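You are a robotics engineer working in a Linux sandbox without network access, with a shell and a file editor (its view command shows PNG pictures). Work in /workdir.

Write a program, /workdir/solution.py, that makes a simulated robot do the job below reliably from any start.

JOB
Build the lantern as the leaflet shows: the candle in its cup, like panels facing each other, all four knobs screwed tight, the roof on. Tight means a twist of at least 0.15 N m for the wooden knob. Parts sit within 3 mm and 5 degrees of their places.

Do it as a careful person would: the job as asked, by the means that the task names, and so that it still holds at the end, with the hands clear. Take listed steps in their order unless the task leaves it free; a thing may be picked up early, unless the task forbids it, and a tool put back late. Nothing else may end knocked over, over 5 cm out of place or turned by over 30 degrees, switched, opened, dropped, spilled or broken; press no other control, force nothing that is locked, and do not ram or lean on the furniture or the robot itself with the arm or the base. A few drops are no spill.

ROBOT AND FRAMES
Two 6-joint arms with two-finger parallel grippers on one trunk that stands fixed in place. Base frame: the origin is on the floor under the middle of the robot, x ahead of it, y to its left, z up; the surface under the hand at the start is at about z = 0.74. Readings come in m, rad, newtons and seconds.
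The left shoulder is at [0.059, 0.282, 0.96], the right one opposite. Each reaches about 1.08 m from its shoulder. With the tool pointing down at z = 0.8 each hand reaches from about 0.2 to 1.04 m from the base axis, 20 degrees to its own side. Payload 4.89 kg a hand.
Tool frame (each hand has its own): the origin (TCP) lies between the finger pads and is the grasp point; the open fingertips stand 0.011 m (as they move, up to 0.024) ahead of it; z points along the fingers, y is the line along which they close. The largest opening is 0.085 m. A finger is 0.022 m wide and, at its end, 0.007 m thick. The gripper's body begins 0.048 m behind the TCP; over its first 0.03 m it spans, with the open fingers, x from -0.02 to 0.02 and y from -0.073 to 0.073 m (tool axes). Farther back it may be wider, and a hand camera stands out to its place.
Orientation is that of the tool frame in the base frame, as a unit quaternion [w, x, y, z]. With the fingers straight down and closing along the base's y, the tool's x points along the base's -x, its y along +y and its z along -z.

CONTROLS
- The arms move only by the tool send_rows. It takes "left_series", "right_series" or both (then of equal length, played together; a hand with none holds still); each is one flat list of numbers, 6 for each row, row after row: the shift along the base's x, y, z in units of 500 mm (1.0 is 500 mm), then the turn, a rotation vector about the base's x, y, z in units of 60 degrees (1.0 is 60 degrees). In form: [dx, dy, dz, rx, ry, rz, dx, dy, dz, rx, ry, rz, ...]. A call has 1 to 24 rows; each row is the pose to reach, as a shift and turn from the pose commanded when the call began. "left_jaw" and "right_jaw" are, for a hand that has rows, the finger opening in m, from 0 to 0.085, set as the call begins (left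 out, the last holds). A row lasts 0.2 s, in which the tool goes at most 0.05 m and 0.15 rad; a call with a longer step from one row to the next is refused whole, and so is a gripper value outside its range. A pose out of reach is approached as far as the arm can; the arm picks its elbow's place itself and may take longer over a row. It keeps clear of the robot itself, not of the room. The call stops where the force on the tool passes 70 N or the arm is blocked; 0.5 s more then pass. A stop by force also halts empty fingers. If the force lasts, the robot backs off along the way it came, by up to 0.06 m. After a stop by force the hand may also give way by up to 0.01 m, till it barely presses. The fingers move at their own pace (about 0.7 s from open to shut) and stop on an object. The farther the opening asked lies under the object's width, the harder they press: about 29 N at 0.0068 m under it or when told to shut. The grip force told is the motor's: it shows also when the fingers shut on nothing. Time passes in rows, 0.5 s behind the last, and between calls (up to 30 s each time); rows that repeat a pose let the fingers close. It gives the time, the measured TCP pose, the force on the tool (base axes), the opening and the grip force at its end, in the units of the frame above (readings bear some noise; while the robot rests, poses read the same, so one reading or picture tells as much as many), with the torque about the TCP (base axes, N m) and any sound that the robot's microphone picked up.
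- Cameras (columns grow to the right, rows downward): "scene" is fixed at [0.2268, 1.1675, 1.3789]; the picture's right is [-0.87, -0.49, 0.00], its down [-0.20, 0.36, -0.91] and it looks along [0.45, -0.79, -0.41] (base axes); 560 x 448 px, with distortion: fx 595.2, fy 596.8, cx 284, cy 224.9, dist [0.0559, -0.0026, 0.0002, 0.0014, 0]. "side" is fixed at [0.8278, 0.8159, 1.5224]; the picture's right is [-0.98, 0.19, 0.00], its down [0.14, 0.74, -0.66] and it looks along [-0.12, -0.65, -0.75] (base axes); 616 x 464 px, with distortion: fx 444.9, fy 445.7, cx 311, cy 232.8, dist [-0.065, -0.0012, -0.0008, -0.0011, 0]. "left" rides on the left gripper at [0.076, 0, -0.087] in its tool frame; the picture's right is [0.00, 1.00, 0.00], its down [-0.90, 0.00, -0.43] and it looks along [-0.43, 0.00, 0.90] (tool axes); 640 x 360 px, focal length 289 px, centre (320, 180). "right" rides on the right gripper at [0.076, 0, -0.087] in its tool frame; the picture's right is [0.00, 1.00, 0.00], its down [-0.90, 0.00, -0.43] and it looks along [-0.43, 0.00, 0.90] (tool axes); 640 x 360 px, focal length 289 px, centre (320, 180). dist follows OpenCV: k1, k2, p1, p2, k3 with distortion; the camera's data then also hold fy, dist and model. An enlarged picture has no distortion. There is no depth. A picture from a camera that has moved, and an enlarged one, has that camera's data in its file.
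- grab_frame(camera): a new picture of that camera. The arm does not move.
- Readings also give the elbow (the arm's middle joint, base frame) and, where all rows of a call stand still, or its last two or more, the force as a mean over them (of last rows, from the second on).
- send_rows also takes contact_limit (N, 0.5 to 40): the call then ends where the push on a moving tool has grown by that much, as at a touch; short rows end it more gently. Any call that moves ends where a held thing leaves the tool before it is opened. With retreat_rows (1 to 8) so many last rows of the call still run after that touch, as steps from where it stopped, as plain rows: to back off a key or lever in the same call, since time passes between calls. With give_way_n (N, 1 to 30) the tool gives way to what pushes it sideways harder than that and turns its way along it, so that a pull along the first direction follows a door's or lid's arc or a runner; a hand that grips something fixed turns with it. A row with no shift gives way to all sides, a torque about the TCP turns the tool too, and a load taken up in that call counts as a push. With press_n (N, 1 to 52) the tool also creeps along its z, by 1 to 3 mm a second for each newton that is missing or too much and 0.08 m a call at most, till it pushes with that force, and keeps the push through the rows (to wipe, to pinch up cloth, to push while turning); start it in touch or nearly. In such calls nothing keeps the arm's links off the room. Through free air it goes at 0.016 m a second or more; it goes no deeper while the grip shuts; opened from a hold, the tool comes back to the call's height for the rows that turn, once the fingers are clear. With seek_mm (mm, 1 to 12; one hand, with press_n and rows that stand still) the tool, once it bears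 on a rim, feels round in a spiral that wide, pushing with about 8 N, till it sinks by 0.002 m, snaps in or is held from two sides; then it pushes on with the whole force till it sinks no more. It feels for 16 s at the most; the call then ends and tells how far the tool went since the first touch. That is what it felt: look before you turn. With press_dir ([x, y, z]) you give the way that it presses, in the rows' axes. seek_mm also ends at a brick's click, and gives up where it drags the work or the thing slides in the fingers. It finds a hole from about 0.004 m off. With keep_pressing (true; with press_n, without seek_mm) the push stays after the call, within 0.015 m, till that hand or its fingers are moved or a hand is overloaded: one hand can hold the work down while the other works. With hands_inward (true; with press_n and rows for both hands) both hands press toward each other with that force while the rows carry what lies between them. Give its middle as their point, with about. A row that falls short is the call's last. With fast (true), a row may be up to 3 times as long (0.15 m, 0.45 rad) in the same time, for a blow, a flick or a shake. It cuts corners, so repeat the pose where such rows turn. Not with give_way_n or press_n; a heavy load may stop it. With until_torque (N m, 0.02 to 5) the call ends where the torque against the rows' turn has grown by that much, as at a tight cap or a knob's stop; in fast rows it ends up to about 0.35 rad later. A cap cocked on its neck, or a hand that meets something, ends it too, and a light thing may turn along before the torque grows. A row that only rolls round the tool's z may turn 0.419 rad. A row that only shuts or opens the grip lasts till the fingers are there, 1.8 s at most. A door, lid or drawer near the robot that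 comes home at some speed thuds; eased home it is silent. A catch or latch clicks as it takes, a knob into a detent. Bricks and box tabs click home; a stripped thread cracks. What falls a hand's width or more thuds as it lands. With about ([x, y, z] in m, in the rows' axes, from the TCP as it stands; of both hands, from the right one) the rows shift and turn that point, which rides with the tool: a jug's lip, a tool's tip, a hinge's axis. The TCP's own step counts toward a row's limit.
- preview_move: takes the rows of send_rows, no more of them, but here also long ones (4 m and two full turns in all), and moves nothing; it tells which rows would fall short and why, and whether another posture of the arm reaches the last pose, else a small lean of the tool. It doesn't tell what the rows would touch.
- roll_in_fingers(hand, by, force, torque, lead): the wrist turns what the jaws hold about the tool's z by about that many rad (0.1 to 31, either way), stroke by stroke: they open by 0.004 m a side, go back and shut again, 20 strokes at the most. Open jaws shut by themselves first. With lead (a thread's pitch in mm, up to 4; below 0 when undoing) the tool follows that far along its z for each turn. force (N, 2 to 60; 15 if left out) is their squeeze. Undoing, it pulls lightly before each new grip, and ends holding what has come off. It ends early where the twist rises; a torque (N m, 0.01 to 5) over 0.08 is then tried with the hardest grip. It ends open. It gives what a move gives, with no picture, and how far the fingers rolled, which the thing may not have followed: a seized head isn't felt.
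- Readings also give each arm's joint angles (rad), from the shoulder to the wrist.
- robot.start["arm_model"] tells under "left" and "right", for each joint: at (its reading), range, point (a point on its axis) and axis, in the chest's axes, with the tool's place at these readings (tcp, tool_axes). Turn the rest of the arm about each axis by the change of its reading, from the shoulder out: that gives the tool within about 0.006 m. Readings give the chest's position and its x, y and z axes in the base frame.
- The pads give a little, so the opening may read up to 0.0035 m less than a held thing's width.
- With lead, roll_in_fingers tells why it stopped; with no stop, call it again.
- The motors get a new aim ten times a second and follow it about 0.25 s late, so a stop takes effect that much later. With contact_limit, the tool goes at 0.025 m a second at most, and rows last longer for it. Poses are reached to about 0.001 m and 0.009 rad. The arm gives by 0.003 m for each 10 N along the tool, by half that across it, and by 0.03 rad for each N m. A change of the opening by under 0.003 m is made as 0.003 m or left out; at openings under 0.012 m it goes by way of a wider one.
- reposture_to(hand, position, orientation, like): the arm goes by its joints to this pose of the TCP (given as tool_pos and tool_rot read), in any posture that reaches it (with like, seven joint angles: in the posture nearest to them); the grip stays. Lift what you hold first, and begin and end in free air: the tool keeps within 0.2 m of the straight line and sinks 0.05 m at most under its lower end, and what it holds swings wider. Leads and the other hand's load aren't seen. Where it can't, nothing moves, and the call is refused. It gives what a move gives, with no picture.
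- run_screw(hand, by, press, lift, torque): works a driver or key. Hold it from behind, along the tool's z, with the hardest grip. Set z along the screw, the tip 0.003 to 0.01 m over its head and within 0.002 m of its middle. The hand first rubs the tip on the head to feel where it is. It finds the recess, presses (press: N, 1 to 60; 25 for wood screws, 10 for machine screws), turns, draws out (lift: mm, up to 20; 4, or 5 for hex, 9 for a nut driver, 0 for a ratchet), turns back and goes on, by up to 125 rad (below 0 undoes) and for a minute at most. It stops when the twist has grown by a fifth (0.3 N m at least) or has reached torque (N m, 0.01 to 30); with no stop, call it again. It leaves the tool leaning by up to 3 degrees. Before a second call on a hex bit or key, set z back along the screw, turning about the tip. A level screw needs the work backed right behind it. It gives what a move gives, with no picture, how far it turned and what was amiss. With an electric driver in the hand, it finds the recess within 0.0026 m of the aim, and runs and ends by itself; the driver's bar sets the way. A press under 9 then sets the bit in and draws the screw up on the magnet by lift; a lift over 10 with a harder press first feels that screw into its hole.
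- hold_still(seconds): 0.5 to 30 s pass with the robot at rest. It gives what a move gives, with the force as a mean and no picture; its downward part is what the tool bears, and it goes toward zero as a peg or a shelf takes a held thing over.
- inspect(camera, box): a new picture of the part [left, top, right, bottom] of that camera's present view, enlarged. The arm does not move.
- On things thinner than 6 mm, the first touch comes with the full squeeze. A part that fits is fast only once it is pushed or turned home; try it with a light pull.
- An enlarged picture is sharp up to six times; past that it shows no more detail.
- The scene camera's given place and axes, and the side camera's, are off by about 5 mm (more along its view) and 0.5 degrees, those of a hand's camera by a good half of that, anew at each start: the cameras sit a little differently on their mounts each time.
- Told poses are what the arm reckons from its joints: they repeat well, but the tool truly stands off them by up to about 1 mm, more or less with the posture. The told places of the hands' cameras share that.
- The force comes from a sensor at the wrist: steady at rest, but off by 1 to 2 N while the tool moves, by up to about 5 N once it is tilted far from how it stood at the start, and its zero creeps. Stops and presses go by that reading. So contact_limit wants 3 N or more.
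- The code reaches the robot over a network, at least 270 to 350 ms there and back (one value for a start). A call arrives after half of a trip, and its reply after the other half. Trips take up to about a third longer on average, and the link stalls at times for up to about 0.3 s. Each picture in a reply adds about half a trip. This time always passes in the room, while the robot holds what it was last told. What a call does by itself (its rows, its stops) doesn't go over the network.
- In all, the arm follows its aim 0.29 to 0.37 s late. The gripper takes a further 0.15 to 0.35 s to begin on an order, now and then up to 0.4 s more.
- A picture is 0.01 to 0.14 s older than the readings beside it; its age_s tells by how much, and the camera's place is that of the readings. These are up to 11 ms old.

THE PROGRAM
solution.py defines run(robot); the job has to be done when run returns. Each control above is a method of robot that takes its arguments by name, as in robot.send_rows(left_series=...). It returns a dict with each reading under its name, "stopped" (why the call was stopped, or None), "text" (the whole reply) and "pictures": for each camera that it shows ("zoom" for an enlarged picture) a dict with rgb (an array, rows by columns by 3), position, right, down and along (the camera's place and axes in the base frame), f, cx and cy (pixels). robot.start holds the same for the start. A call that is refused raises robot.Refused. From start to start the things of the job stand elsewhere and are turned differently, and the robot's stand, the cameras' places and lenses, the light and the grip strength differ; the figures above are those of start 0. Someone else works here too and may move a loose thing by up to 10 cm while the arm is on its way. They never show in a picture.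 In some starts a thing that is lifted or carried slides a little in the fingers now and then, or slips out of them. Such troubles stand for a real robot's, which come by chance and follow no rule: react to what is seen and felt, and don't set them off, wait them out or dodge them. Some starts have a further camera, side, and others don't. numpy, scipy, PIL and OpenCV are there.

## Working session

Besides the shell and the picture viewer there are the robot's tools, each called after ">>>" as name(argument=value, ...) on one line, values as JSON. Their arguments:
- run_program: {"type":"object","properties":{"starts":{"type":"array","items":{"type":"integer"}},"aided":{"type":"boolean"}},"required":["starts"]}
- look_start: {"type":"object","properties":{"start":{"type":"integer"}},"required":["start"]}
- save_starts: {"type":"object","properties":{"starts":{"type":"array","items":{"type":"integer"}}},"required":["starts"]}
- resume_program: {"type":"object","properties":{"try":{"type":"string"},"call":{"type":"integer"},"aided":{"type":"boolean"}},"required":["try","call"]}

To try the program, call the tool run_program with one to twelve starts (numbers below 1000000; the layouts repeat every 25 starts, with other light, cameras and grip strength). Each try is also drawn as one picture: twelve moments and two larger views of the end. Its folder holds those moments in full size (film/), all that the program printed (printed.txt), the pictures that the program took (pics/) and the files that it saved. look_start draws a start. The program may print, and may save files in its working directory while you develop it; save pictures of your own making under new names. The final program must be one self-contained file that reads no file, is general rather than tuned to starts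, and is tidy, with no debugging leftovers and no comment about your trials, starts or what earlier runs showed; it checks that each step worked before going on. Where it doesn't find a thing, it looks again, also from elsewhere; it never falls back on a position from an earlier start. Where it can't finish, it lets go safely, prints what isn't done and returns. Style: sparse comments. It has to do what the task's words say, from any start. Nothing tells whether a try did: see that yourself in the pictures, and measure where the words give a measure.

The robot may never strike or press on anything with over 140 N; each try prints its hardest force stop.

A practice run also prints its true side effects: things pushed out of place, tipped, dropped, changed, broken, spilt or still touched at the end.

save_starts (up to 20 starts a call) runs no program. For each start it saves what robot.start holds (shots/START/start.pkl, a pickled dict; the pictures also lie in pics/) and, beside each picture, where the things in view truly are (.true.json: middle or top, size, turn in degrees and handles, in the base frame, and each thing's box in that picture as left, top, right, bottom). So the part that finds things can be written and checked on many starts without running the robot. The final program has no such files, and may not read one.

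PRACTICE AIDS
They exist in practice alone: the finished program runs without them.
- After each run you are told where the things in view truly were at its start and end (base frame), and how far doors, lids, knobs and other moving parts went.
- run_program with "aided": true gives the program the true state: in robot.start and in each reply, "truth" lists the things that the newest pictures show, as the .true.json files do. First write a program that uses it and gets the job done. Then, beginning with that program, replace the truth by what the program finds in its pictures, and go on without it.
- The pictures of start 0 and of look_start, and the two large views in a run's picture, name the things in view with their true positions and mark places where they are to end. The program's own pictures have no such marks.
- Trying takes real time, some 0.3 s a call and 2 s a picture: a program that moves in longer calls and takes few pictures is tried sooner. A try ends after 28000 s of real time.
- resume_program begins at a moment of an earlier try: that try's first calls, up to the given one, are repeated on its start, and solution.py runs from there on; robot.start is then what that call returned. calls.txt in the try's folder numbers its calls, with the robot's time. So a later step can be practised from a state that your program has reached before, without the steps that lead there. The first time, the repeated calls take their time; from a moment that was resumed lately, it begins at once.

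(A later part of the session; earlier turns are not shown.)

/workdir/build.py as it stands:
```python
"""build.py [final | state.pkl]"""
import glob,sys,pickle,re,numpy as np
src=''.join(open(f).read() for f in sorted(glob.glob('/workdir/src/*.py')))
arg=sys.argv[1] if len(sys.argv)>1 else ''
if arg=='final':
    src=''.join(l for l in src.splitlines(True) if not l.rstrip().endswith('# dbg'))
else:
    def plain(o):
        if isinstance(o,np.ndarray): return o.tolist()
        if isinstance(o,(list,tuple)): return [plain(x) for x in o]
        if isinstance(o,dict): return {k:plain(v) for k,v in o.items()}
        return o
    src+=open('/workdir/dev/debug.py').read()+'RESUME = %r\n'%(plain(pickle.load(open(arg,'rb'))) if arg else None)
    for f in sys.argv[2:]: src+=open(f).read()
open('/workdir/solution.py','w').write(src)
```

```bash
cd /workdir && sed -n 1088,1450p solution.py
```

```text
        group = fit_pads([self.enlarge(box) for box in ((50, 205, 290, 340), (350, 205, 590, 340))])
        if group[0][0].quality > 0.65:
            calibrate(self.mount, [group])
        return group[0][0].quality > 0.65


# ---------------------------------------------------------------- the table and the ways across it

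CRUISE = TABLE + 0.17
ARM_RADIUS = 0.062
LIFT = 0.025
LEVEL = 11.5 * DEG
ROD_CIRCLE = norm(RODS[0]) * MM
TRAILER = ROD_CIRCLE + 0.08 * np.sqrt(2)


class Thing:
    """Something on the table, in the form that it is seen and held by. Once built in, seat is its pose on the base."""

    def __init__(self, form, T, spread=RESTING):
        self.kind, self.pose, self.spread = form.role, T, spread
        self.form = form if self.fallen else self.kind
        self.seat, self.tight, self.moves = None, False, 0
        self.either_way = self.fallen and self.kind in REVERSIBLE

    @property
    def shape(self):
        return self.form.shape

    @property
    def fallen(self):
        return bool(lean(self.pose) > 45 * DEG)

    @property
    def on_trial(self):
        """A post's ends look alike, but only its foot slips into the socket."""
        return self.kind is POST and self.either_way

    def lookalikes(self):
        """Other poses in which it would look much the same from afar, each with the swing that is left open."""
        if self.kind is KNOB:
            place = shift(*apply(self.pose, self.shape.middle)[:2], lowest(self.shape, self.pose))
            return [(place @ rot_z(turn) @ rest, min(period, np.pi) / 2)
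                    for rest, period in KNOB.upright + KNOB.tipped for turn in np.arange(0, period, np.pi)]
        return [(self.end_for_end(), 2 * DEG)] * (self.kind is ARCHED and self.fallen)

    def end_for_end(self):
        return spun(self.pose, self.shape.middle, np.pi * self.pose[:3, 1])


Transfer = collections.namedtuple("Transfer", "hand thing grasp opening target hover cost")


def tilt_cost(T, slant=LEVEL):
    """Nothing for a tool that points down; infinite where it leans too far or its jaws close too far off the level."""
    tilt = np.arccos((-T[..., 2, 2]).clip(-1, 1))
    return np.where((tilt < 70 * DEG) & (np.abs(T[..., 2, 1]) < np.sin(slant)), 1.5 * tilt ** 2 + 0.3 * tilt, np.inf)


def awkwardness(hand, T, opening, rise, slant=LEVEL):
    """The cost of having the tool at these poses and raising it; infinite where it would touch the table."""
    costs = tilt_cost(T, slant) + np.maximum(hand.strain(T), hand.strain(raised(T, rise)))
    finite = np.isfinite(costs)
    heights = (T[finite][:, 2, :3] @ gripper(round(opening / MM)).vertices.T).min(1) + T[finite][:, 2, 3]
    costs[finite] += np.where(heights < TABLE + 1.2 * MM, np.inf, 0)
    return costs


def rim_points(vertices):
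    """Points round the shadow of a convex body on the table."""
    corners = vertices[ConvexHull(vertices[:, :2]).vertices, :2]
    corners = corners[::1 + len(corners) // 13]
    return np.vstack([np.linspace(a, b, 1 + int(norm(b - a) / 0.01), endpoint=False) for a, b in loop(corners)])


def heading_vector(angle):
    return np.stack([np.cos(angle), np.sin(angle)], -1)


def drawn(states, rod, bearing, distance):
    """Where the base (x, y, heading) gets when one rod is raised and led off at a bearing: the far corner trails."""
    facing = states[..., 2] + (rod + 0.5) * np.pi / 2
    swing = bearing - 2 * np.arctan(np.tan(bearing / 2) * np.exp(-distance / TRAILER))
    middle = (states[..., :2] + ROD_CIRCLE * (heading_vector(facing) - heading_vector(facing + swing))
              + distance[..., None] * heading_vector(facing + bearing))
    return np.concatenate([middle, (states[..., 2] + swing)[..., None]], -1)


class Scene:
    def __init__(self):
        self.things = []
        self.corners = None
        self.misses = []

    def all(self, *kinds):
        return [thing for thing in self.things if thing.kind in kinds]

    def loose(self, *kinds):
        return [thing for thing in self.all(*kinds) if thing.seat is None]

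    def built(self, *kinds):
        return [thing for thing in self.all(*kinds) if thing.seat is not None]

    def lacks(self, kind):
        return kind.count - len(self.all(kind))

    def has_room_for(self, thing):
        """Whether a thing can be there beside the others; parts may sit in the rack and in the lantern."""
        hosts = self.all(LEAFLET) + self.all(RACK) * (thing.kind in PANELS)
        if thing.spread is PERCHED:
            hosts += [part for part in self.all(BASE) + self.built(CUP, POST, FRAME) if part.kind is not thing.kind]
        return all(gap(thing.shape, thing.pose, *body) > -4 * MM for body in self.bodies(*hosts))

    @property
    def base(self):
        return self.all(BASE)[0]

    def put(self, thing, T):
        thing.pose = T
        for part in self.things:
            if thing.kind is BASE and part.seat is not None:
                part.pose = T @ part.seat

    def seat(self, thing, seat, seen):
        """Counts a part as built in; a knob keeps the turn that it was seen with."""
        thing.seat = seat @ rot_z(heading(inv(self.base.pose @ seat) @ seen) * (thing.kind is KNOB))
        thing.pose = self.base.pose @ thing.seat

    def bodies(self, *without):
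        return [(thing.shape, thing.pose) for thing in self.things if thing not in without]

    def clearance(self, hand, T, opening, bodies, load=None):
        """The room round the arm at tool pose T, and round its load (a shape and its grip)."""
        shape = gripper(round(max(opening, 0) / MM))
        if lowest(shape, T) < TABLE + 1.2 * MM:
            return -1.0
        points = hand.forward(hand.joints(T))[1]
        points = points[points[:, 2] < TABLE + 0.22 + ARM_RADIUS]
        least = min([lowest(load[0], T @ load[1]) - TABLE if load else 1, 0.03, *(points[:, 2] - TABLE - ARM_RADIUS)])
        for body in bodies:
            least = min(least, gap(shape, T, *body))
            if load:
                least = min(least, gap(load[0], T @ load[1], *body))
            if len(points):
                least = min(least, body[0].distance(apply(inv(body[1]), points)).min() - ARM_RADIUS)
        return least

    def room_along(self, hand, poses, opening, bodies, load=None, needed=0.0):
        if not np.isfinite(hand.strain(np.array(poses))).all():
            return -1.0
        least = 1.0
        for T in poses:
            least = min(least, self.clearance(hand, T, opening, bodies, load))
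            if least < needed:
                break
        return least

    def room_at(self, spots, bodies, berth=0.0):
        """How far these places on the table are from its edge and from the bodies, tall ones given a berth."""
        room = np.minimum(spots[..., :2] - self.corners[0], self.corners[1] - spots[..., :2]).min(-1)
        for shape, T in bodies:
            room = np.minimum(room, outside(footprint(shape, T), spots) - berth * (highest(shape, T) - TABLE))
        return room

    def detour(self, hand, sweep, bodies, load):
        """The sweep, bent so that its load passes over bare table rather than over other things."""
        middles = np.array([apply(T @ load[1], load[0].middle) for T in sweep])
        a, b, t = middles[0], middles[-1], np.linspace(0, 1, len(sweep))[:, None]
        bows = grid(0.32, 0.08)[:, None]
        ways = a + (b - a) * t * t * (3 - 2 * t) + 3 * t * (1 - t) * ((1 - t) * bows[:, None] + t * bows)
        ways = ways.reshape(-1, len(t), 3)
        size = norm(load[0].vertices[:, :2]).max() + 0.04
        reach = norm(CELLS[..., :2] - hand.shoulder[:2]) - max(0.85, *norm(middles[:, :2] - hand.shoulder[:2]))
        toll = 1 + 10 * (1 - self.room_at(CELLS, bodies) / size).clip(0, 1.5) + 500 * reach.clip(0)
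        cells = np.moveaxis(ways[..., :2] - CELLS[0, 0, :2], -1, 0) / CELL
        tolls = ndimage.map_coordinates(toll, cells, order=0, cval=50)
        way = ways[(norm(np.diff(ways, axis=1)) * (tolls[:, 1:] + tolls[:, :-1])).sum(1).argmin()]
        return [shift(*(place - middle)[:2]) @ T for place, middle, T in zip(way, middles, sweep)]

    def route(self, hand, start, goal, opening, bodies, load=None, tries=40, careful=False):
        """Poses that lead up, over everything and down to the goal, or None; a careful route is slow and may detour."""
        ends = min(self.clearance(hand, T, opening, bodies, load) for T in (start, goal))
        needed = min(0.012, 0.6 * ends) if ends > 0 else ends - MM
        shapes = [(gripper(round(max(opening, 0) / MM)), np.eye(4))] + [load] * bool(load)
        rises = [max(0, CRUISE - min(lowest(shape, T @ grip) for shape, grip in shapes)) for T in (start, goal)]
        direct = norm(goal[:3, 3] - start[:3, 3]) < 0.05
        dice = np.random.default_rng(0)
        for attempt in range(tries):
            noise = dice.normal(size=(2, 6)) * [0.025, 0.025, 0.01, 0.2, 0.2, 0.2] * (attempt > 3)
            first, last = (hand.pulled_in(moved(raised(T, rise + 0.025 * (attempt % 4)), twist))
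                           for T, rise, twist in zip((start, goal), (0, 0) if direct and not attempt else rises, noise))
            if not np.isfinite(hand.strain(np.array([first, last]))).all():
                continue
            sweeps = [hand.sweep(first, last)]
            if careful and len(sweeps[0]) > 2 and attempt < 4:
                sweeps.insert(0, self.detour(hand, subdivided([first] + sweeps[0], 0.013, 0.05), bodies, load))
            for sweep in sweeps:
                poses = line(start, first) + sweep + line(last, goal)
                fine = subdivided([start] + poses, 0.015, 0.06)
                if self.room_along(hand, fine, opening, bodies, load, needed) >= needed:
                    return fine if careful else poses
        return None

    def standoff(self, hand, thing, grasp):
        """Where the hand waits over a thing, with the fingers clear of it."""
        T = thing.pose @ grasp
        out = UP - T[2, 1] * T[:3, 1]
        rise = min(0.075, highest(thing.shape, thing.pose) - T[2, 3] + 0.05)
        return hand.pulled_in(shift(*rise * out / norm(out)) @ T)

    def room_to_take(self, hand, thing, grasp):
        """The least room on the way down to a thing and up with it, and the opening to come with."""
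        T, others = thing.pose @ grasp, self.bodies(thing)
        room = self.room_along(hand, [T, raised(T, LIFT)], thing.form.width, others, needed=MM)
        if room < MM:
            return room, 0.0
        way = line(self.standoff(hand, thing, grasp), T, 0.012)[::-1]
        options = []
        for spare in (0.016, 0.009):
            opening = thing.form.width + spare
            own = min(gap(gripper(round(opening / MM)), P, thing.shape, thing.pose) for P in way)
            options.append((min(room, self.room_along(hand, way, opening, others, needed=MM), 3 * own - 4 * MM,
                                0.6 * spare), opening))
        return max(options)

    def room_to_leave(self, hand, thing, grasp, target, hover):
        T = target @ grasp
        way = [T] + line(T, raised(T, hover), 0.015)
        return self.room_along(hand, way, thing.form.width + 0.008, self.bodies(thing), needed=0.7 * MM)

    def plan(self, hands, thing, targets, hover, upright=False, patience=400):
        """The best way for one hand to take a thing straight to one of the target poses, or None."""
        kind, options, slant = thing.form, [], LEVEL if thing.spread is RESTING else 50 * DEG
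        for hand in hands:
            picks = thing.pose @ kind.grasps
            costs = kind.costs + awkwardness(hand, picks, kind.width, LIFT, slant)
            costs += 0.03 * np.abs(hand.joints(picks)[:, 5] - hand.joints(hand.pose)[5])
            for miss in self.misses:
                costs += (norm(picks[:, :3, 3] - miss[:3, 3]) < 0.012) * (picks[:, :3, 2] @ miss[:3, 2] > 0.97)
            usable = np.flatnonzero(np.isfinite(costs))
            places = np.array(targets)[:, None] @ kind.grasps[usable]
            total = costs[usable] + awkwardness(hand, places, kind.width, hover)
            total += 0.03 * np.abs(hand.joints(places)[..., 5])
            total[upright & (places[..., 2, 2] > -0.999)] = np.inf
            options += [(total[t, g], hand, usable[g], t) for t, g in zip(*np.nonzero(np.isfinite(total)))]
        best = None
        taking = functools.cache(lambda hand, g: self.room_to_take(hand, thing, kind.grasps[g]))
        for cost, hand, g, t in sorted(options, key=lambda option: option[0]):
            if patience < 0 or (best and cost > best.cost - 0.1):
                break
            room, opening = taking(hand, g)
            if room < MM:
                continue
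            patience -= 1 + 5 * bool(best)
            grasp, target = kind.grasps[g], targets[t]
            cost += 0.6 * max(0, 1 - room / 0.009)
            if (best and cost > best.cost) or self.room_to_leave(hand, thing, grasp, target, hover) < 0.7 * MM:
                continue
            patience -= 10
            if self.route(hand, raised(thing.pose @ grasp, LIFT), raised(target @ grasp, hover), kind.width,
                          self.bodies(thing), (thing.shape, inv(grasp)), tries=10):
                best = Transfer(hand, thing, grasp, opening, target, hover, cost)
        return best

    def free_spots(self, thing, rest, hands, keep_out=()):
        """Roomy places on the table within easy reach of one of the hands, the handiest first."""
        size = norm(apply(rest, thing.shape.vertices)[:, :2]).max()
        spots = CELLS[::5, ::5].reshape(-1, 3)
        room = self.room_at(spots, self.bodies(thing) + list(keep_out), 0.2)
        reach = np.min([norm(spots[:, :2] - hand.shoulder[:2]) for hand in hands], axis=0)
        wanted = size + (0.1 if thing.fallen else 0.04)
        costs = norm(spots - thing.pose[:3, 3]) + 3 * (reach - 0.8).clip(0) + 6 * (wanted - room).clip(0)
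        chosen = []
        for spot in spots[[k for k in np.argsort(costs) if room[k] > size + 0.005 and reach[k] < 0.89]]:
            if all(norm(spot - other) > 0.05 for other in chosen):
                chosen.append(spot)
        return chosen[:14]

    def stretch(self, hands, states):
        """How hard it is to build on a base at these states (x, y, heading)."""
        rods = states[..., None, :2] + ROD_CIRCLE * heading_vector(states[..., 2:] + np.arange(0.5, 4) * np.pi / 2)
        rack = self.all(RACK)[0].pose[:3, 3]
        near, far = (norm(rods - hand.shoulder[:2]).max(-1)
                     for hand in sorted(hands, key=lambda hand: norm(hand.shoulder - rack)))
        overhang = self.corners[0][0] + 0.02 - rods[..., 0].min(-1)
        return sum((excess.clip(0) / 0.015) ** 2 for excess in (near - 0.86, far - 0.875, overhang))

    def base_ways(self, hands):
        """Ways for the base to where both hands can work on it, the best first, by a beam search over straight pulls.

        Each is a list of pulls (a rod and the base's states) and the things that are in its way."""
        here = np.r_[self.base.pose[:2, 3], heading(self.base.pose)]
        things = [t for t in self.things if t.seat is None and t.kind not in (BASE, *PANELS)]
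        rims = [np.vstack([rim_points(apply(t.pose, solid)) for solid in t.shape.solids]) for t in things]
        points, firsts = np.vstack(rims).astype(np.float32), np.cumsum([0] + [len(rim) for rim in rims[:-1]])
        fixed = np.array([t.kind in (RACK, LEAFLET) for t in things])

        def rooms(states):
            states = states.astype(np.float32)
            x, y = np.moveaxis(points - states[..., None, :2], -1, 0)
            c, s = np.cos(states[..., 2:]), np.sin(states[..., 2:])
            return np.minimum.reduceat(np.maximum(np.abs(c * x + s * y), np.abs(c * y - s * x)), firsts, -1) - 0.08

        def crowding(room):
            return 0.5 * (1 - room / 0.035).clip(0, 1).sum(-1)

        needed = np.minimum(np.where(fixed, 0.009, 0.014), rooms(here) - 1.5 * MM)
        rod, bearing, distance = np.meshgrid(range(4), np.arange(-90, 91, 15) * DEG, np.arange(1, 7) * 0.015,
                                             indexing="ij")
        beam = [(0.0, here, [], np.zeros(len(things), bool))]
        ways = [(self.stretch(hands, here) + crowding(rooms(here)), [], beam[0][3])]
        for _ in range(6):
            options = []
            for spent, state, pulls, moved_aside in beam:
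                states = drawn(state, rod, bearing, distance)
                room = rooms(states)
                hit = np.logical_or.accumulate(room < needed, axis=2) | moved_aside
                held_at = state[:2] + ROD_CIRCLE * heading_vector(state[2] + (rod + 0.5) * np.pi / 2)
                reach = np.min([norm(held_at - hand.shoulder[:2]) for hand in hands], axis=0)
                costs = (spent + 0.3 + distance * (2 + np.abs(bearing)) + 12 * (reach - 0.88).clip(0)
                         + 99 * (states[..., 0] < self.corners[0][0] + 0.06))
                stretch, toll = self.stretch(hands, states), hit @ np.where(fixed, 99, 1)
                finals = costs + toll + stretch + crowding(np.where(hit, 1, room))
                promise = costs + toll + 0.15 * np.sqrt(stretch)
                for k in {*np.argsort(promise, axis=None)[:40], finals.argmin()}:
                    k = np.unravel_index(k, promise.shape)
                    way = pulls + [(k[0], np.vstack([state, states[k[:2]][:k[2] + 1]]))]
                    options.append((promise[k], costs[k], states[k], way, hit[k]))
                    ways.append((finals[k], way, hit[k]))
            cells = {}
            for _, *node in sorted(options, key=lambda option: option[0]):
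                cells.setdefault((*np.round(node[1] / [0.012, 0.012, 0.12]), *node[3]), node)
            beam = list(cells.values())[:90]
        return [(pulls, [t for t, in_way in zip(things, hit) if in_way])
                for cost, pulls, hit in sorted(ways, key=lambda way: way[0]) if cost < 99]

    def plan_base(self, hands):
        """The next pull on the base as hand, grasp and poses, then the whole way and what is in it, or None."""
        tried = set()
        for pulls, blockers in self.base_ways(hands):
            if not pulls or len(tried) > 40:
                return None
            poses = [np.array([shift(x, y, self.base.pose[2, 3]) @ rot_z(a) for x, y, a in states])
                     for _, states in pulls]
            if pulls[0][1].tobytes() not in tried:
                tried.add(pulls[0][1].tobytes())
                carrier = self.base_carrier(hands, pulls[0][0], poses[0], self.bodies(self.base, *blockers))
                if carrier:
                    return *carrier, poses[0], np.vstack(poses), blockers
        return None

    def base_carrier(self, hands, rod, poses, bodies):
        own = norm(BASE.grasps[:, :2, 3] - RODS[rod] * MM) < 0.03
        options = []
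        for hand in hands:
            tools = poses[:, None] @ BASE.grasps[own]
            costs = BASE.costs[own] + (hand.strain(tools) + 2 * tilt_cost(tools)).max(0)
            costs[np.abs(np.diff(hand.joints(tools)[..., 5], axis=0)).max(0) > 1] = np.inf
            options += [(cost, hand, grasp) for cost, grasp in zip(costs, BASE.grasps[own]) if cost < 3]
        for _, hand, grasp in sorted(options, key=lambda option: option[0])[:30]:
            if (self.room_to_take(hand, self.base, grasp)[0] > 3 * MM
                    and self.room_along(hand, list(poses @ grasp), 0.016, bodies) > 8 * MM):
                return hand, grasp
```

```bash
cd /workdir && sed -n 1450,1870p solution.py
```

```text
                return hand, grasp
        return None


# ---------------------------------------------------------------- the job

PARKING = np.array([0.45, 0.42, 1.1])
# Where the left hand looks from: x, y, its turn and its forward tilt in degrees.
LOOKOUTS = ((0.62, 0.40, 0, 0), (0.80, 0.50, -70, 0), (0.80, 0.30, -70, 0), (0.77, 0.10, -70, 0), (0.78, 0.12, 0, 35),
            (0.77, 0.05, 70, 0), (0.80, 0.25, 70, 0), (0.82, 0.45, 70, 0), (0.80, 0.42, -20, 35))
SLID = np.array([0.004, 0.002, 0.008, 0.01, 0.01, 0.02])
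SWUNG = np.array([0.008, 0.002, 0.008, 0.02, 0.08, 0.02])
IN_PLACE = np.array([0.001, 0.001, 0.0006, 0.002, 0.002, 0.01])
SEATED = np.array([0.002, 0.002, 0.003, 0.01, 0.01, 0.05])
TIGHT, THREAD_PITCH, KNOB_HOLD = 0.25, 1.0, 0.031
CERTAIN, SURE, LIKELY = 0.45, 0.36, 0.26
SETBACKS = 12
UPRIGHT = np.array([rot_z(turn * DEG) for turn in range(0, 360, 15)])

POST_FOOT = BOARD - 4
FRAME_FOOT = POST_FOOT + POST_LENGTH
FRAME_TOP = FRAME_FOOT + FRAME_HEIGHT
SIDES = [rot_z(k * np.pi / 2) @ site(0, RODS[0, 1], BOARD) for k in range(4)]
# For each kind, in the leaflet's order: its seats in the base's frame, how far above a seat (mm) it meets a rim,
# and the kind that it fits into.
Step = collections.namedtuple("Step", "seats rims host")
STEPS = {CUP: Step([site(z=BOARD - 4)], [4], BASE),
         CANDLE: Step([site(z=BOARD)], [14], CUP),
         POST: Step([site(x, y, POST_FOOT) for x, y in RODS], [ROD_TOP - POST_FOOT, 4], BASE),
         ARCHED: Step(SIDES, [FRAME_FOOT - BOARD], POST),
         CROSSED: Step(SIDES, [FRAME_FOOT - BOARD], POST),
         FRAME: Step([site(z=FRAME_FOOT)], [ROD_TOP - FRAME_FOOT], BASE),
         KNOB: Step([site(x, y, FRAME_TOP) for x, y in RODS], [ROD_TOP - FRAME_TOP], BASE),
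         ROOF: Step([site(z=FRAME_TOP - 7)], [7], FRAME)}
PROBES = sorted(box(range(-2, 3), range(-2, 3), [0]) * MM, key=norm)[:13]
GROOVE_PROBES = box([0], (0, 0.5, -0.5, 1, -1), [0]) * MM


def leeway(rim):
    """How far a part's height may be misjudged before it is unclear on which side of a rim it is."""
    return np.clip(0.6 * rim, 2.4 * MM, 7.5 * MM)


def knob_hold(knob, turn):
    """The tool's pose for turning a knob that sits on its rod."""
    return shift(*knob.pose[:3, 3] + KNOB_HOLD * UP) @ rot_z(turn) @ DOWN


class Blocked(Trouble):
    """No way is found to take a thing."""


class GivingUp(Exception):
    """The job cannot be finished."""


class Builder:
    def __init__(self, robot):
        self.robot = robot
        self.hands = [Hand(robot, name) for name in HANDS]
        self.calibrated = set()
        self.scene = Scene()
        self.rounds = -1
        self.last_seen = []

    # ------------------------------------------------ getting about

    def park(self, hand):
        goal = shift(*PARKING * hand.mirror) @ DOWN
        if norm(goal[:3, 3] - hand.pose[:3, 3]) > 0.02:
            self.drive(hand, goal)

    def drive(self, hand, goal, jaw=None):
        load = (hand.held.shape, hand.grip) if hand.held else None
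        opening = hand.opening if jaw is None else max(jaw, hand.opening)
        poses = self.scene.route(hand, hand.pose, goal, opening, self.scene.bodies(hand.held), load,
                                 careful=bool(load))
        if not poses:
            raise Trouble(f"the {hand.name} hand finds no clear way")
        hand.move(poses, jaw=jaw)

    def travel(self, hand, goal, jaw=None):
        for other in self.hands:
            if other is not hand:
                self.park(other)
        self.drive(hand, goal, jaw)

    # ------------------------------------------------ looking

    def look_round(self, sway):
        views = []
        for hand in self.hands:
            for x, y, turn, tilt in LOOKOUTS:
                self.travel(hand, shift(x - 0.02 * abs(sway), y * hand.side, 1.05)
                            @ rot_z((turn + 25 * sway) * hand.side * DEG) @ rot_y(-tilt * DEG) @ DOWN, WIDE_OPEN)
                views.append(hand.look())
                if hand not in self.calibrated and hand.calibrate():
                    self.calibrated.add(hand)
        return views

    def survey(self):
        """Finds the base and everything that is not built in yet."""
        for _ in range(3):
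            self.rounds += 1
            missing = self.take_stock(Survey(self.look_round((self.rounds + 1) % 3 - 1)))
            if not missing:
                return
            print("Not found yet:", ", ".join(missing))
        for kind in (BASE, RACK, self.due()):
            if kind and not self.scene.loose(kind):
                raise GivingUp(f"the {kind.name} cannot be found")

    def due(self):
        return next((kind for kind in STEPS if len(self.scene.built(kind)) < kind.count), None)

    def take_stock(self, survey):
        """Rebuilds the scene from a survey; gives the names of what is missing."""
        scene = self.scene
        scene.corners = survey.corners if scene.corners is None else scene.corners
        self.last_seen += scene.loose(*STEPS)
        built = scene.built(*STEPS)
        scene.things = scene.all(LEAFLET, RACK) + (scene.all(BASE) + built if built else [])
        if built:
            views = clear_views(survey.views, scene.base.pose[:3, 3], [], 12) or survey.views
            self.measure_lantern(views[::-1][:8], 0.11, 45 * DEG, least=0.2)
        kinds = LEAFLET, BASE, RACK, ARCHED, CROSSED, FRAME, ROOF, CUP, POST, CANDLE, KNOB
        looks = (self.standing, SURE), (self.on_lantern, SURE), (self.toppled, CERTAIN), (self.perched, LIKELY)
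        for look, least in looks:
            for kind in filter(scene.lacks, kinds):
                found, survey.candidates[kind] = survey.candidates[kind] + look(survey, kind), []
                for merit, thing in sorted(found, key=lambda pair: -pair[0]):
                    if scene.lacks(kind) and scene.has_room_for(thing):
                        if merit > least:
                            scene.things.append(thing)
                        else:
                            survey.candidates[kind].append((merit, thing))
        for candle in scene.loose(CANDLE):
            if candle.fallen:
                candle.pose = flame_first(survey.views, candle.pose, scene.bodies(candle))
        missing = list(filter(scene.lacks, kinds))
        self.last_seen = [thing for thing in self.last_seen if thing.kind in missing]
        return [kind.name for kind in missing]

    def standing(self, survey, kind):
        """Things that may be of this kind and stand as at the start, each with its score."""
        scene = self.scene
        if kind is RACK:
            racks = [fit.pose for fit in survey.search(FULL_RACK, FULL_RACK.upright, scene.bodies(), 6)]
            return [(np.mean([0] + [merit for merit, _ in self.panels_in(survey, T)]) + 0.1, Thing(kind, T))
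                    for T in racks]
        if kind in PANELS:
            return [(merit, panel) for rack in scene.all(RACK) for merit, panel in self.panels_in(survey, rack.pose)
                    if panel.kind is kind]
        return [(fit.score, Thing(kind, fit.pose))
                for fit in survey.search(kind, kind.upright, scene.bodies(), 3 + 2 * scene.lacks(kind))]

    def on_lantern(self, survey, kind):
        """The same for the open seats, if it is this kind's turn."""
        scene, found = self.scene, []
        if scene.all(BASE) and kind is self.due():
            for seat in self.open_seats(kind)[::len(kind.turns)]:
                top = (scene.base.pose @ seat)[:3, 3] + kind.shape.height * UP
                views = clear_views(survey.views, top, []) or survey.views
                fit, seated = self.fit_seat(views, kind, seat, scene.bodies())
                thing = Thing(kind, fit.pose, PERCHED)
                if seated or kind is KNOB:
                    scene.seat(thing, seat, fit.pose)
                found.append((score(views, kind, fit, scene.bodies()) - 0.08, thing))
        return found

    def toppled(self, survey, kind):
        """The same for things that have fallen on the table."""
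        ways = [(form, form.tipped) for form in fallen_forms(kind)] + [(kind, kind.upright)] * (kind in PANELS)
        return [(fit.score, Thing(form, fit.pose))
                for form, rests in ways for fit in survey.search(form, rests, self.scene.bodies(), 6)]

    def perched(self, survey, kind):
        """The same for things that have come to rest on others, near where they were last or may be now."""
        lost = [thing for thing in self.last_seen if thing.kind is kind
                and all(norm(thing.pose[:3, 3] - twin.pose[:3, 3]) > 0.01 for twin in self.scene.all(kind))]
        if not lost:
            return []
        likely = [thing for merit, thing in survey.candidates[kind] if thing.spread is RESTING and merit > LIKELY]
        form, found = fallen_forms(kind)[-1], []
        for hint in likely[:1] + lost[-1:]:
            if all(merit < CERTAIN for merit, _ in found):
                fits = survey.search_near(form, apply(hint.pose, hint.shape.middle), self.scene.bodies())
                found += [(fit.score, Thing(form, fit.pose, PERCHED)) for fit in fits]
        return found

    def panels_in(self, survey, rack):
        """For each slot of a rack, the panel that suits it best and its score."""
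        found = []
        for slot in SLOTS:
            others = [body for body in self.scene.bodies() if body[0] is not ARCHED.shape and body[0] is not RACK.shape]
            others += [(RACK.shape, rack)] + [(ARCHED.shape, rack @ other) for other in SLOTS if other is not slot]
            views = clear_views(survey.views, (rack @ slot @ site(z=PANEL_HEIGHT))[:3, 3], others)
            if views:
                fit = locate(views, ARCHED.shape, rack @ slot, 3 * MM, 0, others)
                match, kind = max(((colour_match(views, kind, fit.pose, others), kind) for kind in PANELS),
                                  key=lambda pair: pair[0])
                found.append((1.25 * fit.quality * np.sqrt(match), Thing(kind, fit.pose)))
        return found

    def surroundings(self, *without):
        """All that may hide something, held things included."""
        return (self.scene.bodies(*without, *(hand.held for hand in self.hands))
                + [(hand.held.shape, hand.pose @ hand.grip) for hand in self.hands if hand.held])

    def measure(self, views, thing, reach=6 * MM, swing=4 * DEG):
        """Finds a thing anew near where it was; tells how far it was off."""
        others = self.surroundings(thing)
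        swing *= bool(thing.shape.period) or thing.fallen
        fit = locate(views, thing.shape, thing.pose, reach, swing, others, thing.spread)
        for T, swing in thing.lookalikes():
            rival = locate(views, thing.shape, T, reach, swing, others, thing.spread)
            fit = rival if rival.quality > 1.08 * fit.quality else fit
        change = offset(thing.pose, fit.pose)
        if fit.quality < (0.3 if norm(change[:3]) < 2.5 * MM else 0.45) or fit.count < 25:
            raise Trouble(f"the {thing.kind.name} is not where it was")
        self.scene.put(thing, fit.pose)
        return norm(change[:3]) + norm(change[3:]) * max(0.04, thing.shape.radius)

    def measure_lantern(self, views, reach=5 * MM, swing=2 * DEG, slack=0.0, least=0.28):
        """Finds the base anew, with all that is built on it; a shift under slack is put down to a poor view."""
        scene = self.scene
        parts = scene.built(FRAME, KNOB, ROOF) or scene.built(*STEPS)
        whole = joined([(BASE.shape, np.eye(4))] + [(part.shape, part.seat) for part in parts])
        others = self.surroundings(scene.base, *parts)
        upright = shift(*scene.base.pose[:2, 3], TABLE) @ rot_z(heading(scene.base.pose))
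        fit = locate(views, whole, upright, reach, swing, others)
        change = norm(fit.pose[:2, 3] - upright[:2, 3])
        if fit.quality < least + 0.1 * (change > 2.5 * MM) or fit.count < 25:
            raise Trouble("the lantern is not where it was")
        if change > slack:
            scene.put(scene.base, fit.pose)

    def measure_grip(self, hand, views):
        """Finds how the held thing sits in the fingers."""
        thing, views = hand.held, [view.in_tool() for view in views]
        slid = [Fit(views, thing.shape, shift(x * MM, 0, z * MM) @ hand.grip, SLID, reach=1.2 * MM, prior=hand.grip)
                for x in (-2.3, 0, 2.3) for z in range(-12, 13, 2)]
        fit = max(slid, key=lambda fit: fit.quality - 0.04 * (norm(offset(hand.grip, fit.pose)[:3]) > 2.5 * MM))
        swings = [rot_y(angle * DEG) @ hand.grip for angle in range(-20, 21)]
        swung = best_guess(views, thing.shape, swings, grid(14 * MM, MM, (1, 0, 0), (0, 0, 1)), MM, [])[0]
        swung = Fit(views, thing.shape, swung, SWUNG)
        if swung.quality > (1.15 if thing.form is thing.kind else 1.02) * fit.quality:
            fit = swung
        if fit.quality > 0.25:
            hand.grip = fit.pose

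    # ------------------------------------------------ taking and setting down

    def close_in(self, hand, thing, grasp, opening):
        """Goes over a thing and looks at it; tells whether it lies as was thought."""
        self.travel(hand, self.scene.standoff(hand, thing, grasp), opening)
        view, swing = hand.look(), 4 * DEG
        if thing.kind is KNOB:
            view, swing = hand.close_up(view, apply(thing.pose, thing.shape.vertices)), thing.shape.period / 2
        as_thought = self.measure([view], thing, swing=swing) < 4 * MM
        if thing.kind is CUP and other_way_up(view, thing.pose):
            thing.pose, as_thought = thing.end_for_end(), False
        return as_thought

    def take(self, hand, thing, grasp, lift=LIFT):
        """Grips a thing and lifts it; a grasp that fails is shunned from then on."""
        goal = thing.pose @ grasp
        self.scene.misses.append(goal)
        hand.follow(line(hand.pose, goal, 0.01), contact_limit=6)
        if norm(hand.pose[:3, 3] - goal[:3, 3]) > 5 * MM:
            raise Trouble(f"the fingers met something on their way to the {thing.kind.name}")
        hand.set_jaw(0)
        if not -4.5 * MM < hand.opening - thing.form.width < (5 if thing.fallen else 2.5) * MM:
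            raise Trouble(f"the fingers did not get the {thing.kind.name}")
        self.scene.misses.pop()
        hand.held, hand.grip = thing, inv(hand.pose) @ thing.pose
        centred = inv(grasp)
        hand.grip = moved(hand.grip, offset(hand.grip, centred) * [0, 1, 0, 1, 0, 1])
        hand.move(line(hand.pose, raised(hand.pose, lift), 0.008))

    def release(self, hand, rise):
        thing = hand.held
        self.scene.put(thing, hand.pose @ hand.grip)
        hand.held = None
        hand.set_jaw(thing.form.width + 0.009)
        if thing.form is not thing.kind:
            hand.move(line(hand.pose, hand.pose @ shift(z=-0.016), 0.005))
        hand.move(line(hand.pose, hand.pulled_in(raised(hand.pose, rise)), 0.02))

    def set_down(self, hand, target, anyhow=False):
        """Puts the held thing on the table, or a panel into the rack; anyhow lets go even where it rests too high."""
        thing = hand.held
        rims = [RACK_DEPTH] if thing.kind in PANELS and lowest(thing.shape, target) > TABLE + 3 * MM else []
        self.travel(hand, hand.pulled_in(raised(target @ inv(hand.grip), 0.03 + sum(rims) * MM)))
        self.measure_grip(hand, [hand.look()])
        hand.move(line(hand.pose, raised(target @ inv(hand.grip), 0.022 + sum(rims) * MM), 0.008, 0.04))
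        hand.square_up(target @ inv(hand.grip))
        if not self.slide_in(hand, target, rims) and not anyhow:
            raise Trouble(f"the {thing.kind.name} does not come to rest as it should")
        self.release(hand, 0.05)
        self.scene.put(thing, target)
        if not thing.fallen:
            thing.form = thing.kind

    def carry(self, thing, planner):
        """Picks a thing up by the planner's choice, planning anew if a close look shows it lying otherwise."""
        for _ in range(4):
            plan = planner()
            if not plan:
                raise Blocked(f"no way is clear to move the {thing.kind.name}")
            if self.close_in(plan.hand, thing, plan.grasp, plan.opening):
                self.take(plan.hand, thing, plan.grasp)
                return plan
        raise Trouble(f"the {thing.kind.name} is not seen clearly")

    def plan_aside(self, thing, keep_out=(), then=None, rests=UPRIGHT):
        """A transfer to one of the rests at a free place on the table, from which the next transfer can be planned."""
        scene, start = self.scene, thing.pose
        for spot in scene.free_spots(thing, rests[0], self.hands, keep_out):
            plan = scene.plan(self.hands, thing, shift(*spot) @ rests, 0.03, patience=100)
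            if plan and then:
                thing.pose = plan.target
                plan = then() and plan
                thing.pose = start
            if plan:
                return plan
        return None

    def plan_righting(self, thing):
        """A transfer that stands a fallen thing up, or else one that lays it ready for that."""
        def standing_up():
            x, y, _ = apply(thing.pose, thing.shape.middle)
            return self.scene.plan(self.hands, thing, shift(x, y, TABLE) @ UPRIGHT, 0.03, patience=50)

        forms = fallen_forms(thing.kind)
        ways = [(form, None, UPRIGHT) for form in forms]
        ways += [(form, standing_up, rot_z(turn * DEG) @ lying @ form.turns)
                 for turn in (0, 180, 45, -45, 90, -90) for form in forms for lying, _ in form.tipped[:1]]
        poses = [thing.pose] + [thing.end_for_end()] * thing.either_way
        for (thing.form, then, rests), thing.pose in itertools.product(ways, poses):
            plan = self.plan_aside(thing, then=then, rests=rests)
            if plan:
                return plan
        return None

    def turn_over(self, hand):
        """Puts the held post back and lays it down, to be stood up on its other end."""
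        post = hand.held
        self.set_down(hand, post.pose)
        crosswise = np.vstack([rot_z(turn * DEG) @ POST.tipped[0][0] @ POST.turns for turn in (90, -90)])
        plan = self.carry(post, lambda: self.plan_aside(post, rests=crosswise))
        self.set_down(plan.hand, plan.target)
        post.pose, post.either_way, post.moves = post.end_for_end(), False, 0

    def make_room(self, thing):
        """Moves aside the nearest part that may be in the fingers' way; tells whether there was one."""
        middle = apply(thing.pose, thing.shape.middle)
        keep_out = BASE.shape, shift(*middle[:2], TABLE)
        near = [other for other in self.scene.loose(*STEPS) if other is not thing and other.kind not in PANELS
                and gap(*keep_out, other.shape, other.pose) < 0.02]
        for other in sorted(near, key=lambda other: gap(thing.shape, thing.pose, other.shape, other.pose)):
            with contextlib.suppress(Blocked):
                self.move_aside(other, [keep_out])
                return True
        return False

    def move_aside(self, thing, keep_out):
        plan = self.carry(thing, lambda: self.plan_aside(thing, keep_out))
        self.set_down(plan.hand, plan.target)

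    # ------------------------------------------------ the base

    def position_base(self):
        """Draws the base to where both hands can work on it, clearing its way first."""
        scene = self.scene
        for _ in range(20):
            base = scene.base
            if scene.stretch(self.hands, np.r_[base.pose[:2, 3], heading(base.pose)]) < 0.6:
                return
            pull = scene.plan_base(self.hands)
            if not pull:
                return
            hand, grasp, poses, way, blockers = pull
            if blockers:
                self.move_aside(blockers[0], [(base.shape, T) for T in way])
            elif self.close_in(hand, base, grasp, 0.022):
                self.take(hand, base, grasp, 0.008)
                hand.move([raised(T @ grasp, 0.008) for T in subdivided(poses, 0.008)])
                hand.move(line(hand.pose, poses[-1] @ grasp, 0.002))
                self.release(hand, 0.07)
                scene.put(base, poses[-1])
                self.measure_lantern([hand.look()], 0.03, 20 * DEG, least=0.25)

    # ------------------------------------------------ building in

    def open_seats(self, kind):
        seats = STEPS[kind].seats
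        rivals = self.scene.built(*(PANELS if kind in PANELS else [kind]))
        free = [S for S in seats if all(norm(S[:2, 3] - other.seat[:2, 3]) > 0.02 for other in rivals)]
        if kind in PANELS:
            for twin in self.scene.built(kind):
                free = [S for S in free if norm(S[:2, 3] + twin.seat[:2, 3]) < 0.02]
        return [S @ turn for S in free for turn in kind.turns]

    def hover(self, kind):
        return (STEPS[kind].rims[0] + 26) * MM

    def plan_building(self, thing):
        targets = [self.scene.base.pose @ seat for seat in self.open_seats(thing.kind)]
        return self.scene.plan(self.hands, thing, targets, self.hover(thing.kind), upright=thing.kind is KNOB)

    def build_in(self, kind):
        """Takes one more part of this kind to its seat, by way of the table where one move won't do."""
        scene = self.scene
        loose = sorted(scene.loose(kind), key=lambda t: min(norm(t.pose[:2, 3] - h.shoulder[:2]) for h in self.hands))
        if not loose:
            raise Trouble(f"no {kind.name} is found")
        thing = loose[0]
        thing.moves += 1
        if thing.moves > 6:
            raise Trouble(f"the {kind.name} cannot be brought to the lantern")
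```

```bash
cd /workdir && sed -n 1985,2125p solution.py
```

```text
            self.withdraw(hand, target[2, 3] + hover - (hand.pose @ hand.grip)[2, 3])
            if thing.on_trial:
                return self.turn_over(hand)
        else:
            raise Trouble(f"the {kind.name} does not go in")
        self.check_seat(hand, thing, seat)

    def screw(self, hand, target):
        """Sets the held knob on its rod and turns it down till it is tight."""
        tip = raised(target, STEPS[KNOB].rims[0] * MM)
        for level in (12 * MM, 5 * MM):
            hand.creep(tip[:3, 3] + level * UP - hand.pose[:3, :3] @ hand.grip[:3, 3], 6 * MM)
        if self.lower(hand, tip, 4) > MM:
            # It may be resting on the rod's end: feel round for the hole before the fingers first open.
            hand.follow([hand.pose] * 2, press_n=8, seek_mm=4)
            target = shift(*offset(target, hand.pose @ hand.grip)[:2], 0) @ target
        knob, hand.held = hand.held, None
        self.scene.put(knob, target)
        self.tighten(hand, knob)

    def tighten(self, hand, knob):
        """Turns the knob in the fingers till the wrist feels the twist, setting the hand square on it in between."""
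        start = hand.pose
        for turn in (10, 31, 31, 31, 31):
            hand.note(self.robot.roll_in_fingers(hand=hand.name, by=turn, force=15, torque=TIGHT, lead=THREAD_PITCH))
            slipping = re.search(r"about ([0-9.]+) N m", hand.stopped or "")
            knob.tight = float(slipping[1]) >= 0.8 * TIGHT if slipping else "twist" in (hand.stopped or "")
            if knob.tight or hand.opening < KNOB.width / 2:
                break
            hand.move(line(hand.pose, knob_hold(knob, heading(hand.pose @ DOWN))))
        hand.move(line(hand.pose, raised(hand.pose, 0.04), 0.02))
        hand.move(line(hand.pose, raised(start, 0.045)))
        if not knob.tight:
            raise Trouble("a knob does not get tight")

    def retighten(self, knob):
        hand, turn = min(itertools.product(self.hands, (0, 90 * DEG, -90 * DEG)),
                         key=lambda way: way[0].strain(raised(knob_hold(knob, way[1]), 0.04)))
        self.travel(hand, hand.pulled_in(raised(knob_hold(knob, turn), 0.04)), KNOB.width + 0.014)
        self.measure_lantern([hand.look()])
        hand.move(line(hand.pose, knob_hold(knob, turn), 0.01), contact_limit=6)
        self.tighten(hand, knob)

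    def fit_seat(self, views, kind, seat, others):
        """Looks for a part at a seat; gives the fit, and whether it shows the part sitting there."""
        target, rim = self.scene.base.pose @ seat, STEPS[kind].rims[-1] * MM
        swing = kind.shape.period / 2 * (kind is KNOB)
        fit, high = (locate(views, kind.shape, raised(target, up), 2 * MM, swing, others, SEATED)
                     for up in (0, min(rim, 0.015)))
        fit = high if high.quality > 1.05 * fit.quality else fit
        error = offset(target, fit.pose)
        return fit, (fit.quality > 0.4 and fit.count > 20 and norm(error[:2]) < 3 * MM and error[2] < leeway(rim)
                     and norm(error[3:5]) < 3 * DEG)

    def check_seat(self, hand, thing, seat):
        """Looks whether a part that was let go sits in its place, in doubt from other sides too."""
        scene, above, views = self.scene, hand.pose, []
        for turn in (0, 50, -50):
            goal = hand.pulled_in(moved(above, [0, 0, 0.02, 0, 0, turn * DEG]))
            if turn and np.isfinite(hand.strain(goal)):
                self.travel(hand, goal)
            wide = hand.look()
            views.append(hand.close_up(wide, apply(scene.base.pose @ seat, thing.shape.vertices)))
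            thing.seat = seat
            try:
                self.measure_lantern([wide])
            finally:
                thing.seat = None
            fit, seated = self.fit_seat(views, thing.kind, seat, self.surroundings(thing))
            if seated:
                return scene.seat(thing, seat, fit.pose)
        raise Trouble(f"the {thing.kind.name} does not sit in its place")

    # ------------------------------------------------ the whole

    def withdraw(self, hand, height):
        if height > 0:
            hand.follow(line(hand.pose, hand.pulled_in(raised(hand.pose, height)), 0.01), contact_limit=20)

    def recover(self):
        """Leaves both hands empty and above everything; what is held goes back to where it was taken from."""
        for hand in self.hands:
            if hand.held and hand.held.kind is BASE:
                hand.follow(line(hand.pose, raised(hand.pose, -0.004), 0.002))
                hand.held = None
            if hand.held:
                self.withdraw(hand, CRUISE - lowest(hand.held.shape, hand.pose @ hand.grip))
                self.set_down(hand, hand.held.pose, anyhow=True)
            elif lowest(fingers(0), hand.pose) < CRUISE:
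                hand.set_jaw(hand.opening + 0.01)
                self.withdraw(hand, CRUISE - lowest(fingers(0), hand.pose))

    def stand_clear(self):
        """Lets go and parks both hands; what cannot be taken back is lowered onto what lies under it."""
            self.recover()
        for hand in self.hands:
                if hand.held:
                    self.lower(hand, shift(z=TABLE), 5)
                    self.release(hand, 0.05)
                self.park(hand)

    def build(self):
        self.survey()
        if not self.scene.built(POST):
            self.position_base()
        for knob in self.scene.built(KNOB):
            if not knob.tight:
                self.retighten(knob)
        while self.due():
            self.build_in(self.due())

    def work(self):
        """Builds on after each setback from what a new survey shows, as long as that leads anywhere."""
        setbacks = 0
        while setbacks < SETBACKS:
            done = len(self.scene.built(*STEPS))
            try:
                self.recover()
                self.build()
                break
            except GivingUp as reason:
                print("Giving up:", reason)
                break
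            except Exception as trouble:
                print("Setback:", trouble)
                setbacks = 1 + setbacks * (len(self.scene.built(*STEPS)) == done)
        self.stand_clear()
        self.report()

    def report(self):
        shortfalls = [(f"{kind.name}: not built in", kind.count - len(self.scene.built(kind))) for kind in STEPS]
        shortfalls.append(("knob: not tight", sum(not knob.tight for knob in self.scene.built(KNOB))))
        undone = [f"{what} ({count})" for what, count in shortfalls if count]
        print("Not done - " + "; ".join(undone) if undone else "The lantern is built.")


def run(robot):
    Builder(robot).work()
```

```bash
cd /workdir && cp -r src src_048 && python3 build.py final && cp solution.py final_048.py && python3 -m pyflakes solution.py 2>&1 | head; grep -c dbg solution.py; awk 'length>120' solution.py | wc -l
```

```text
python3.13: No module named pyflakes
0
0
```

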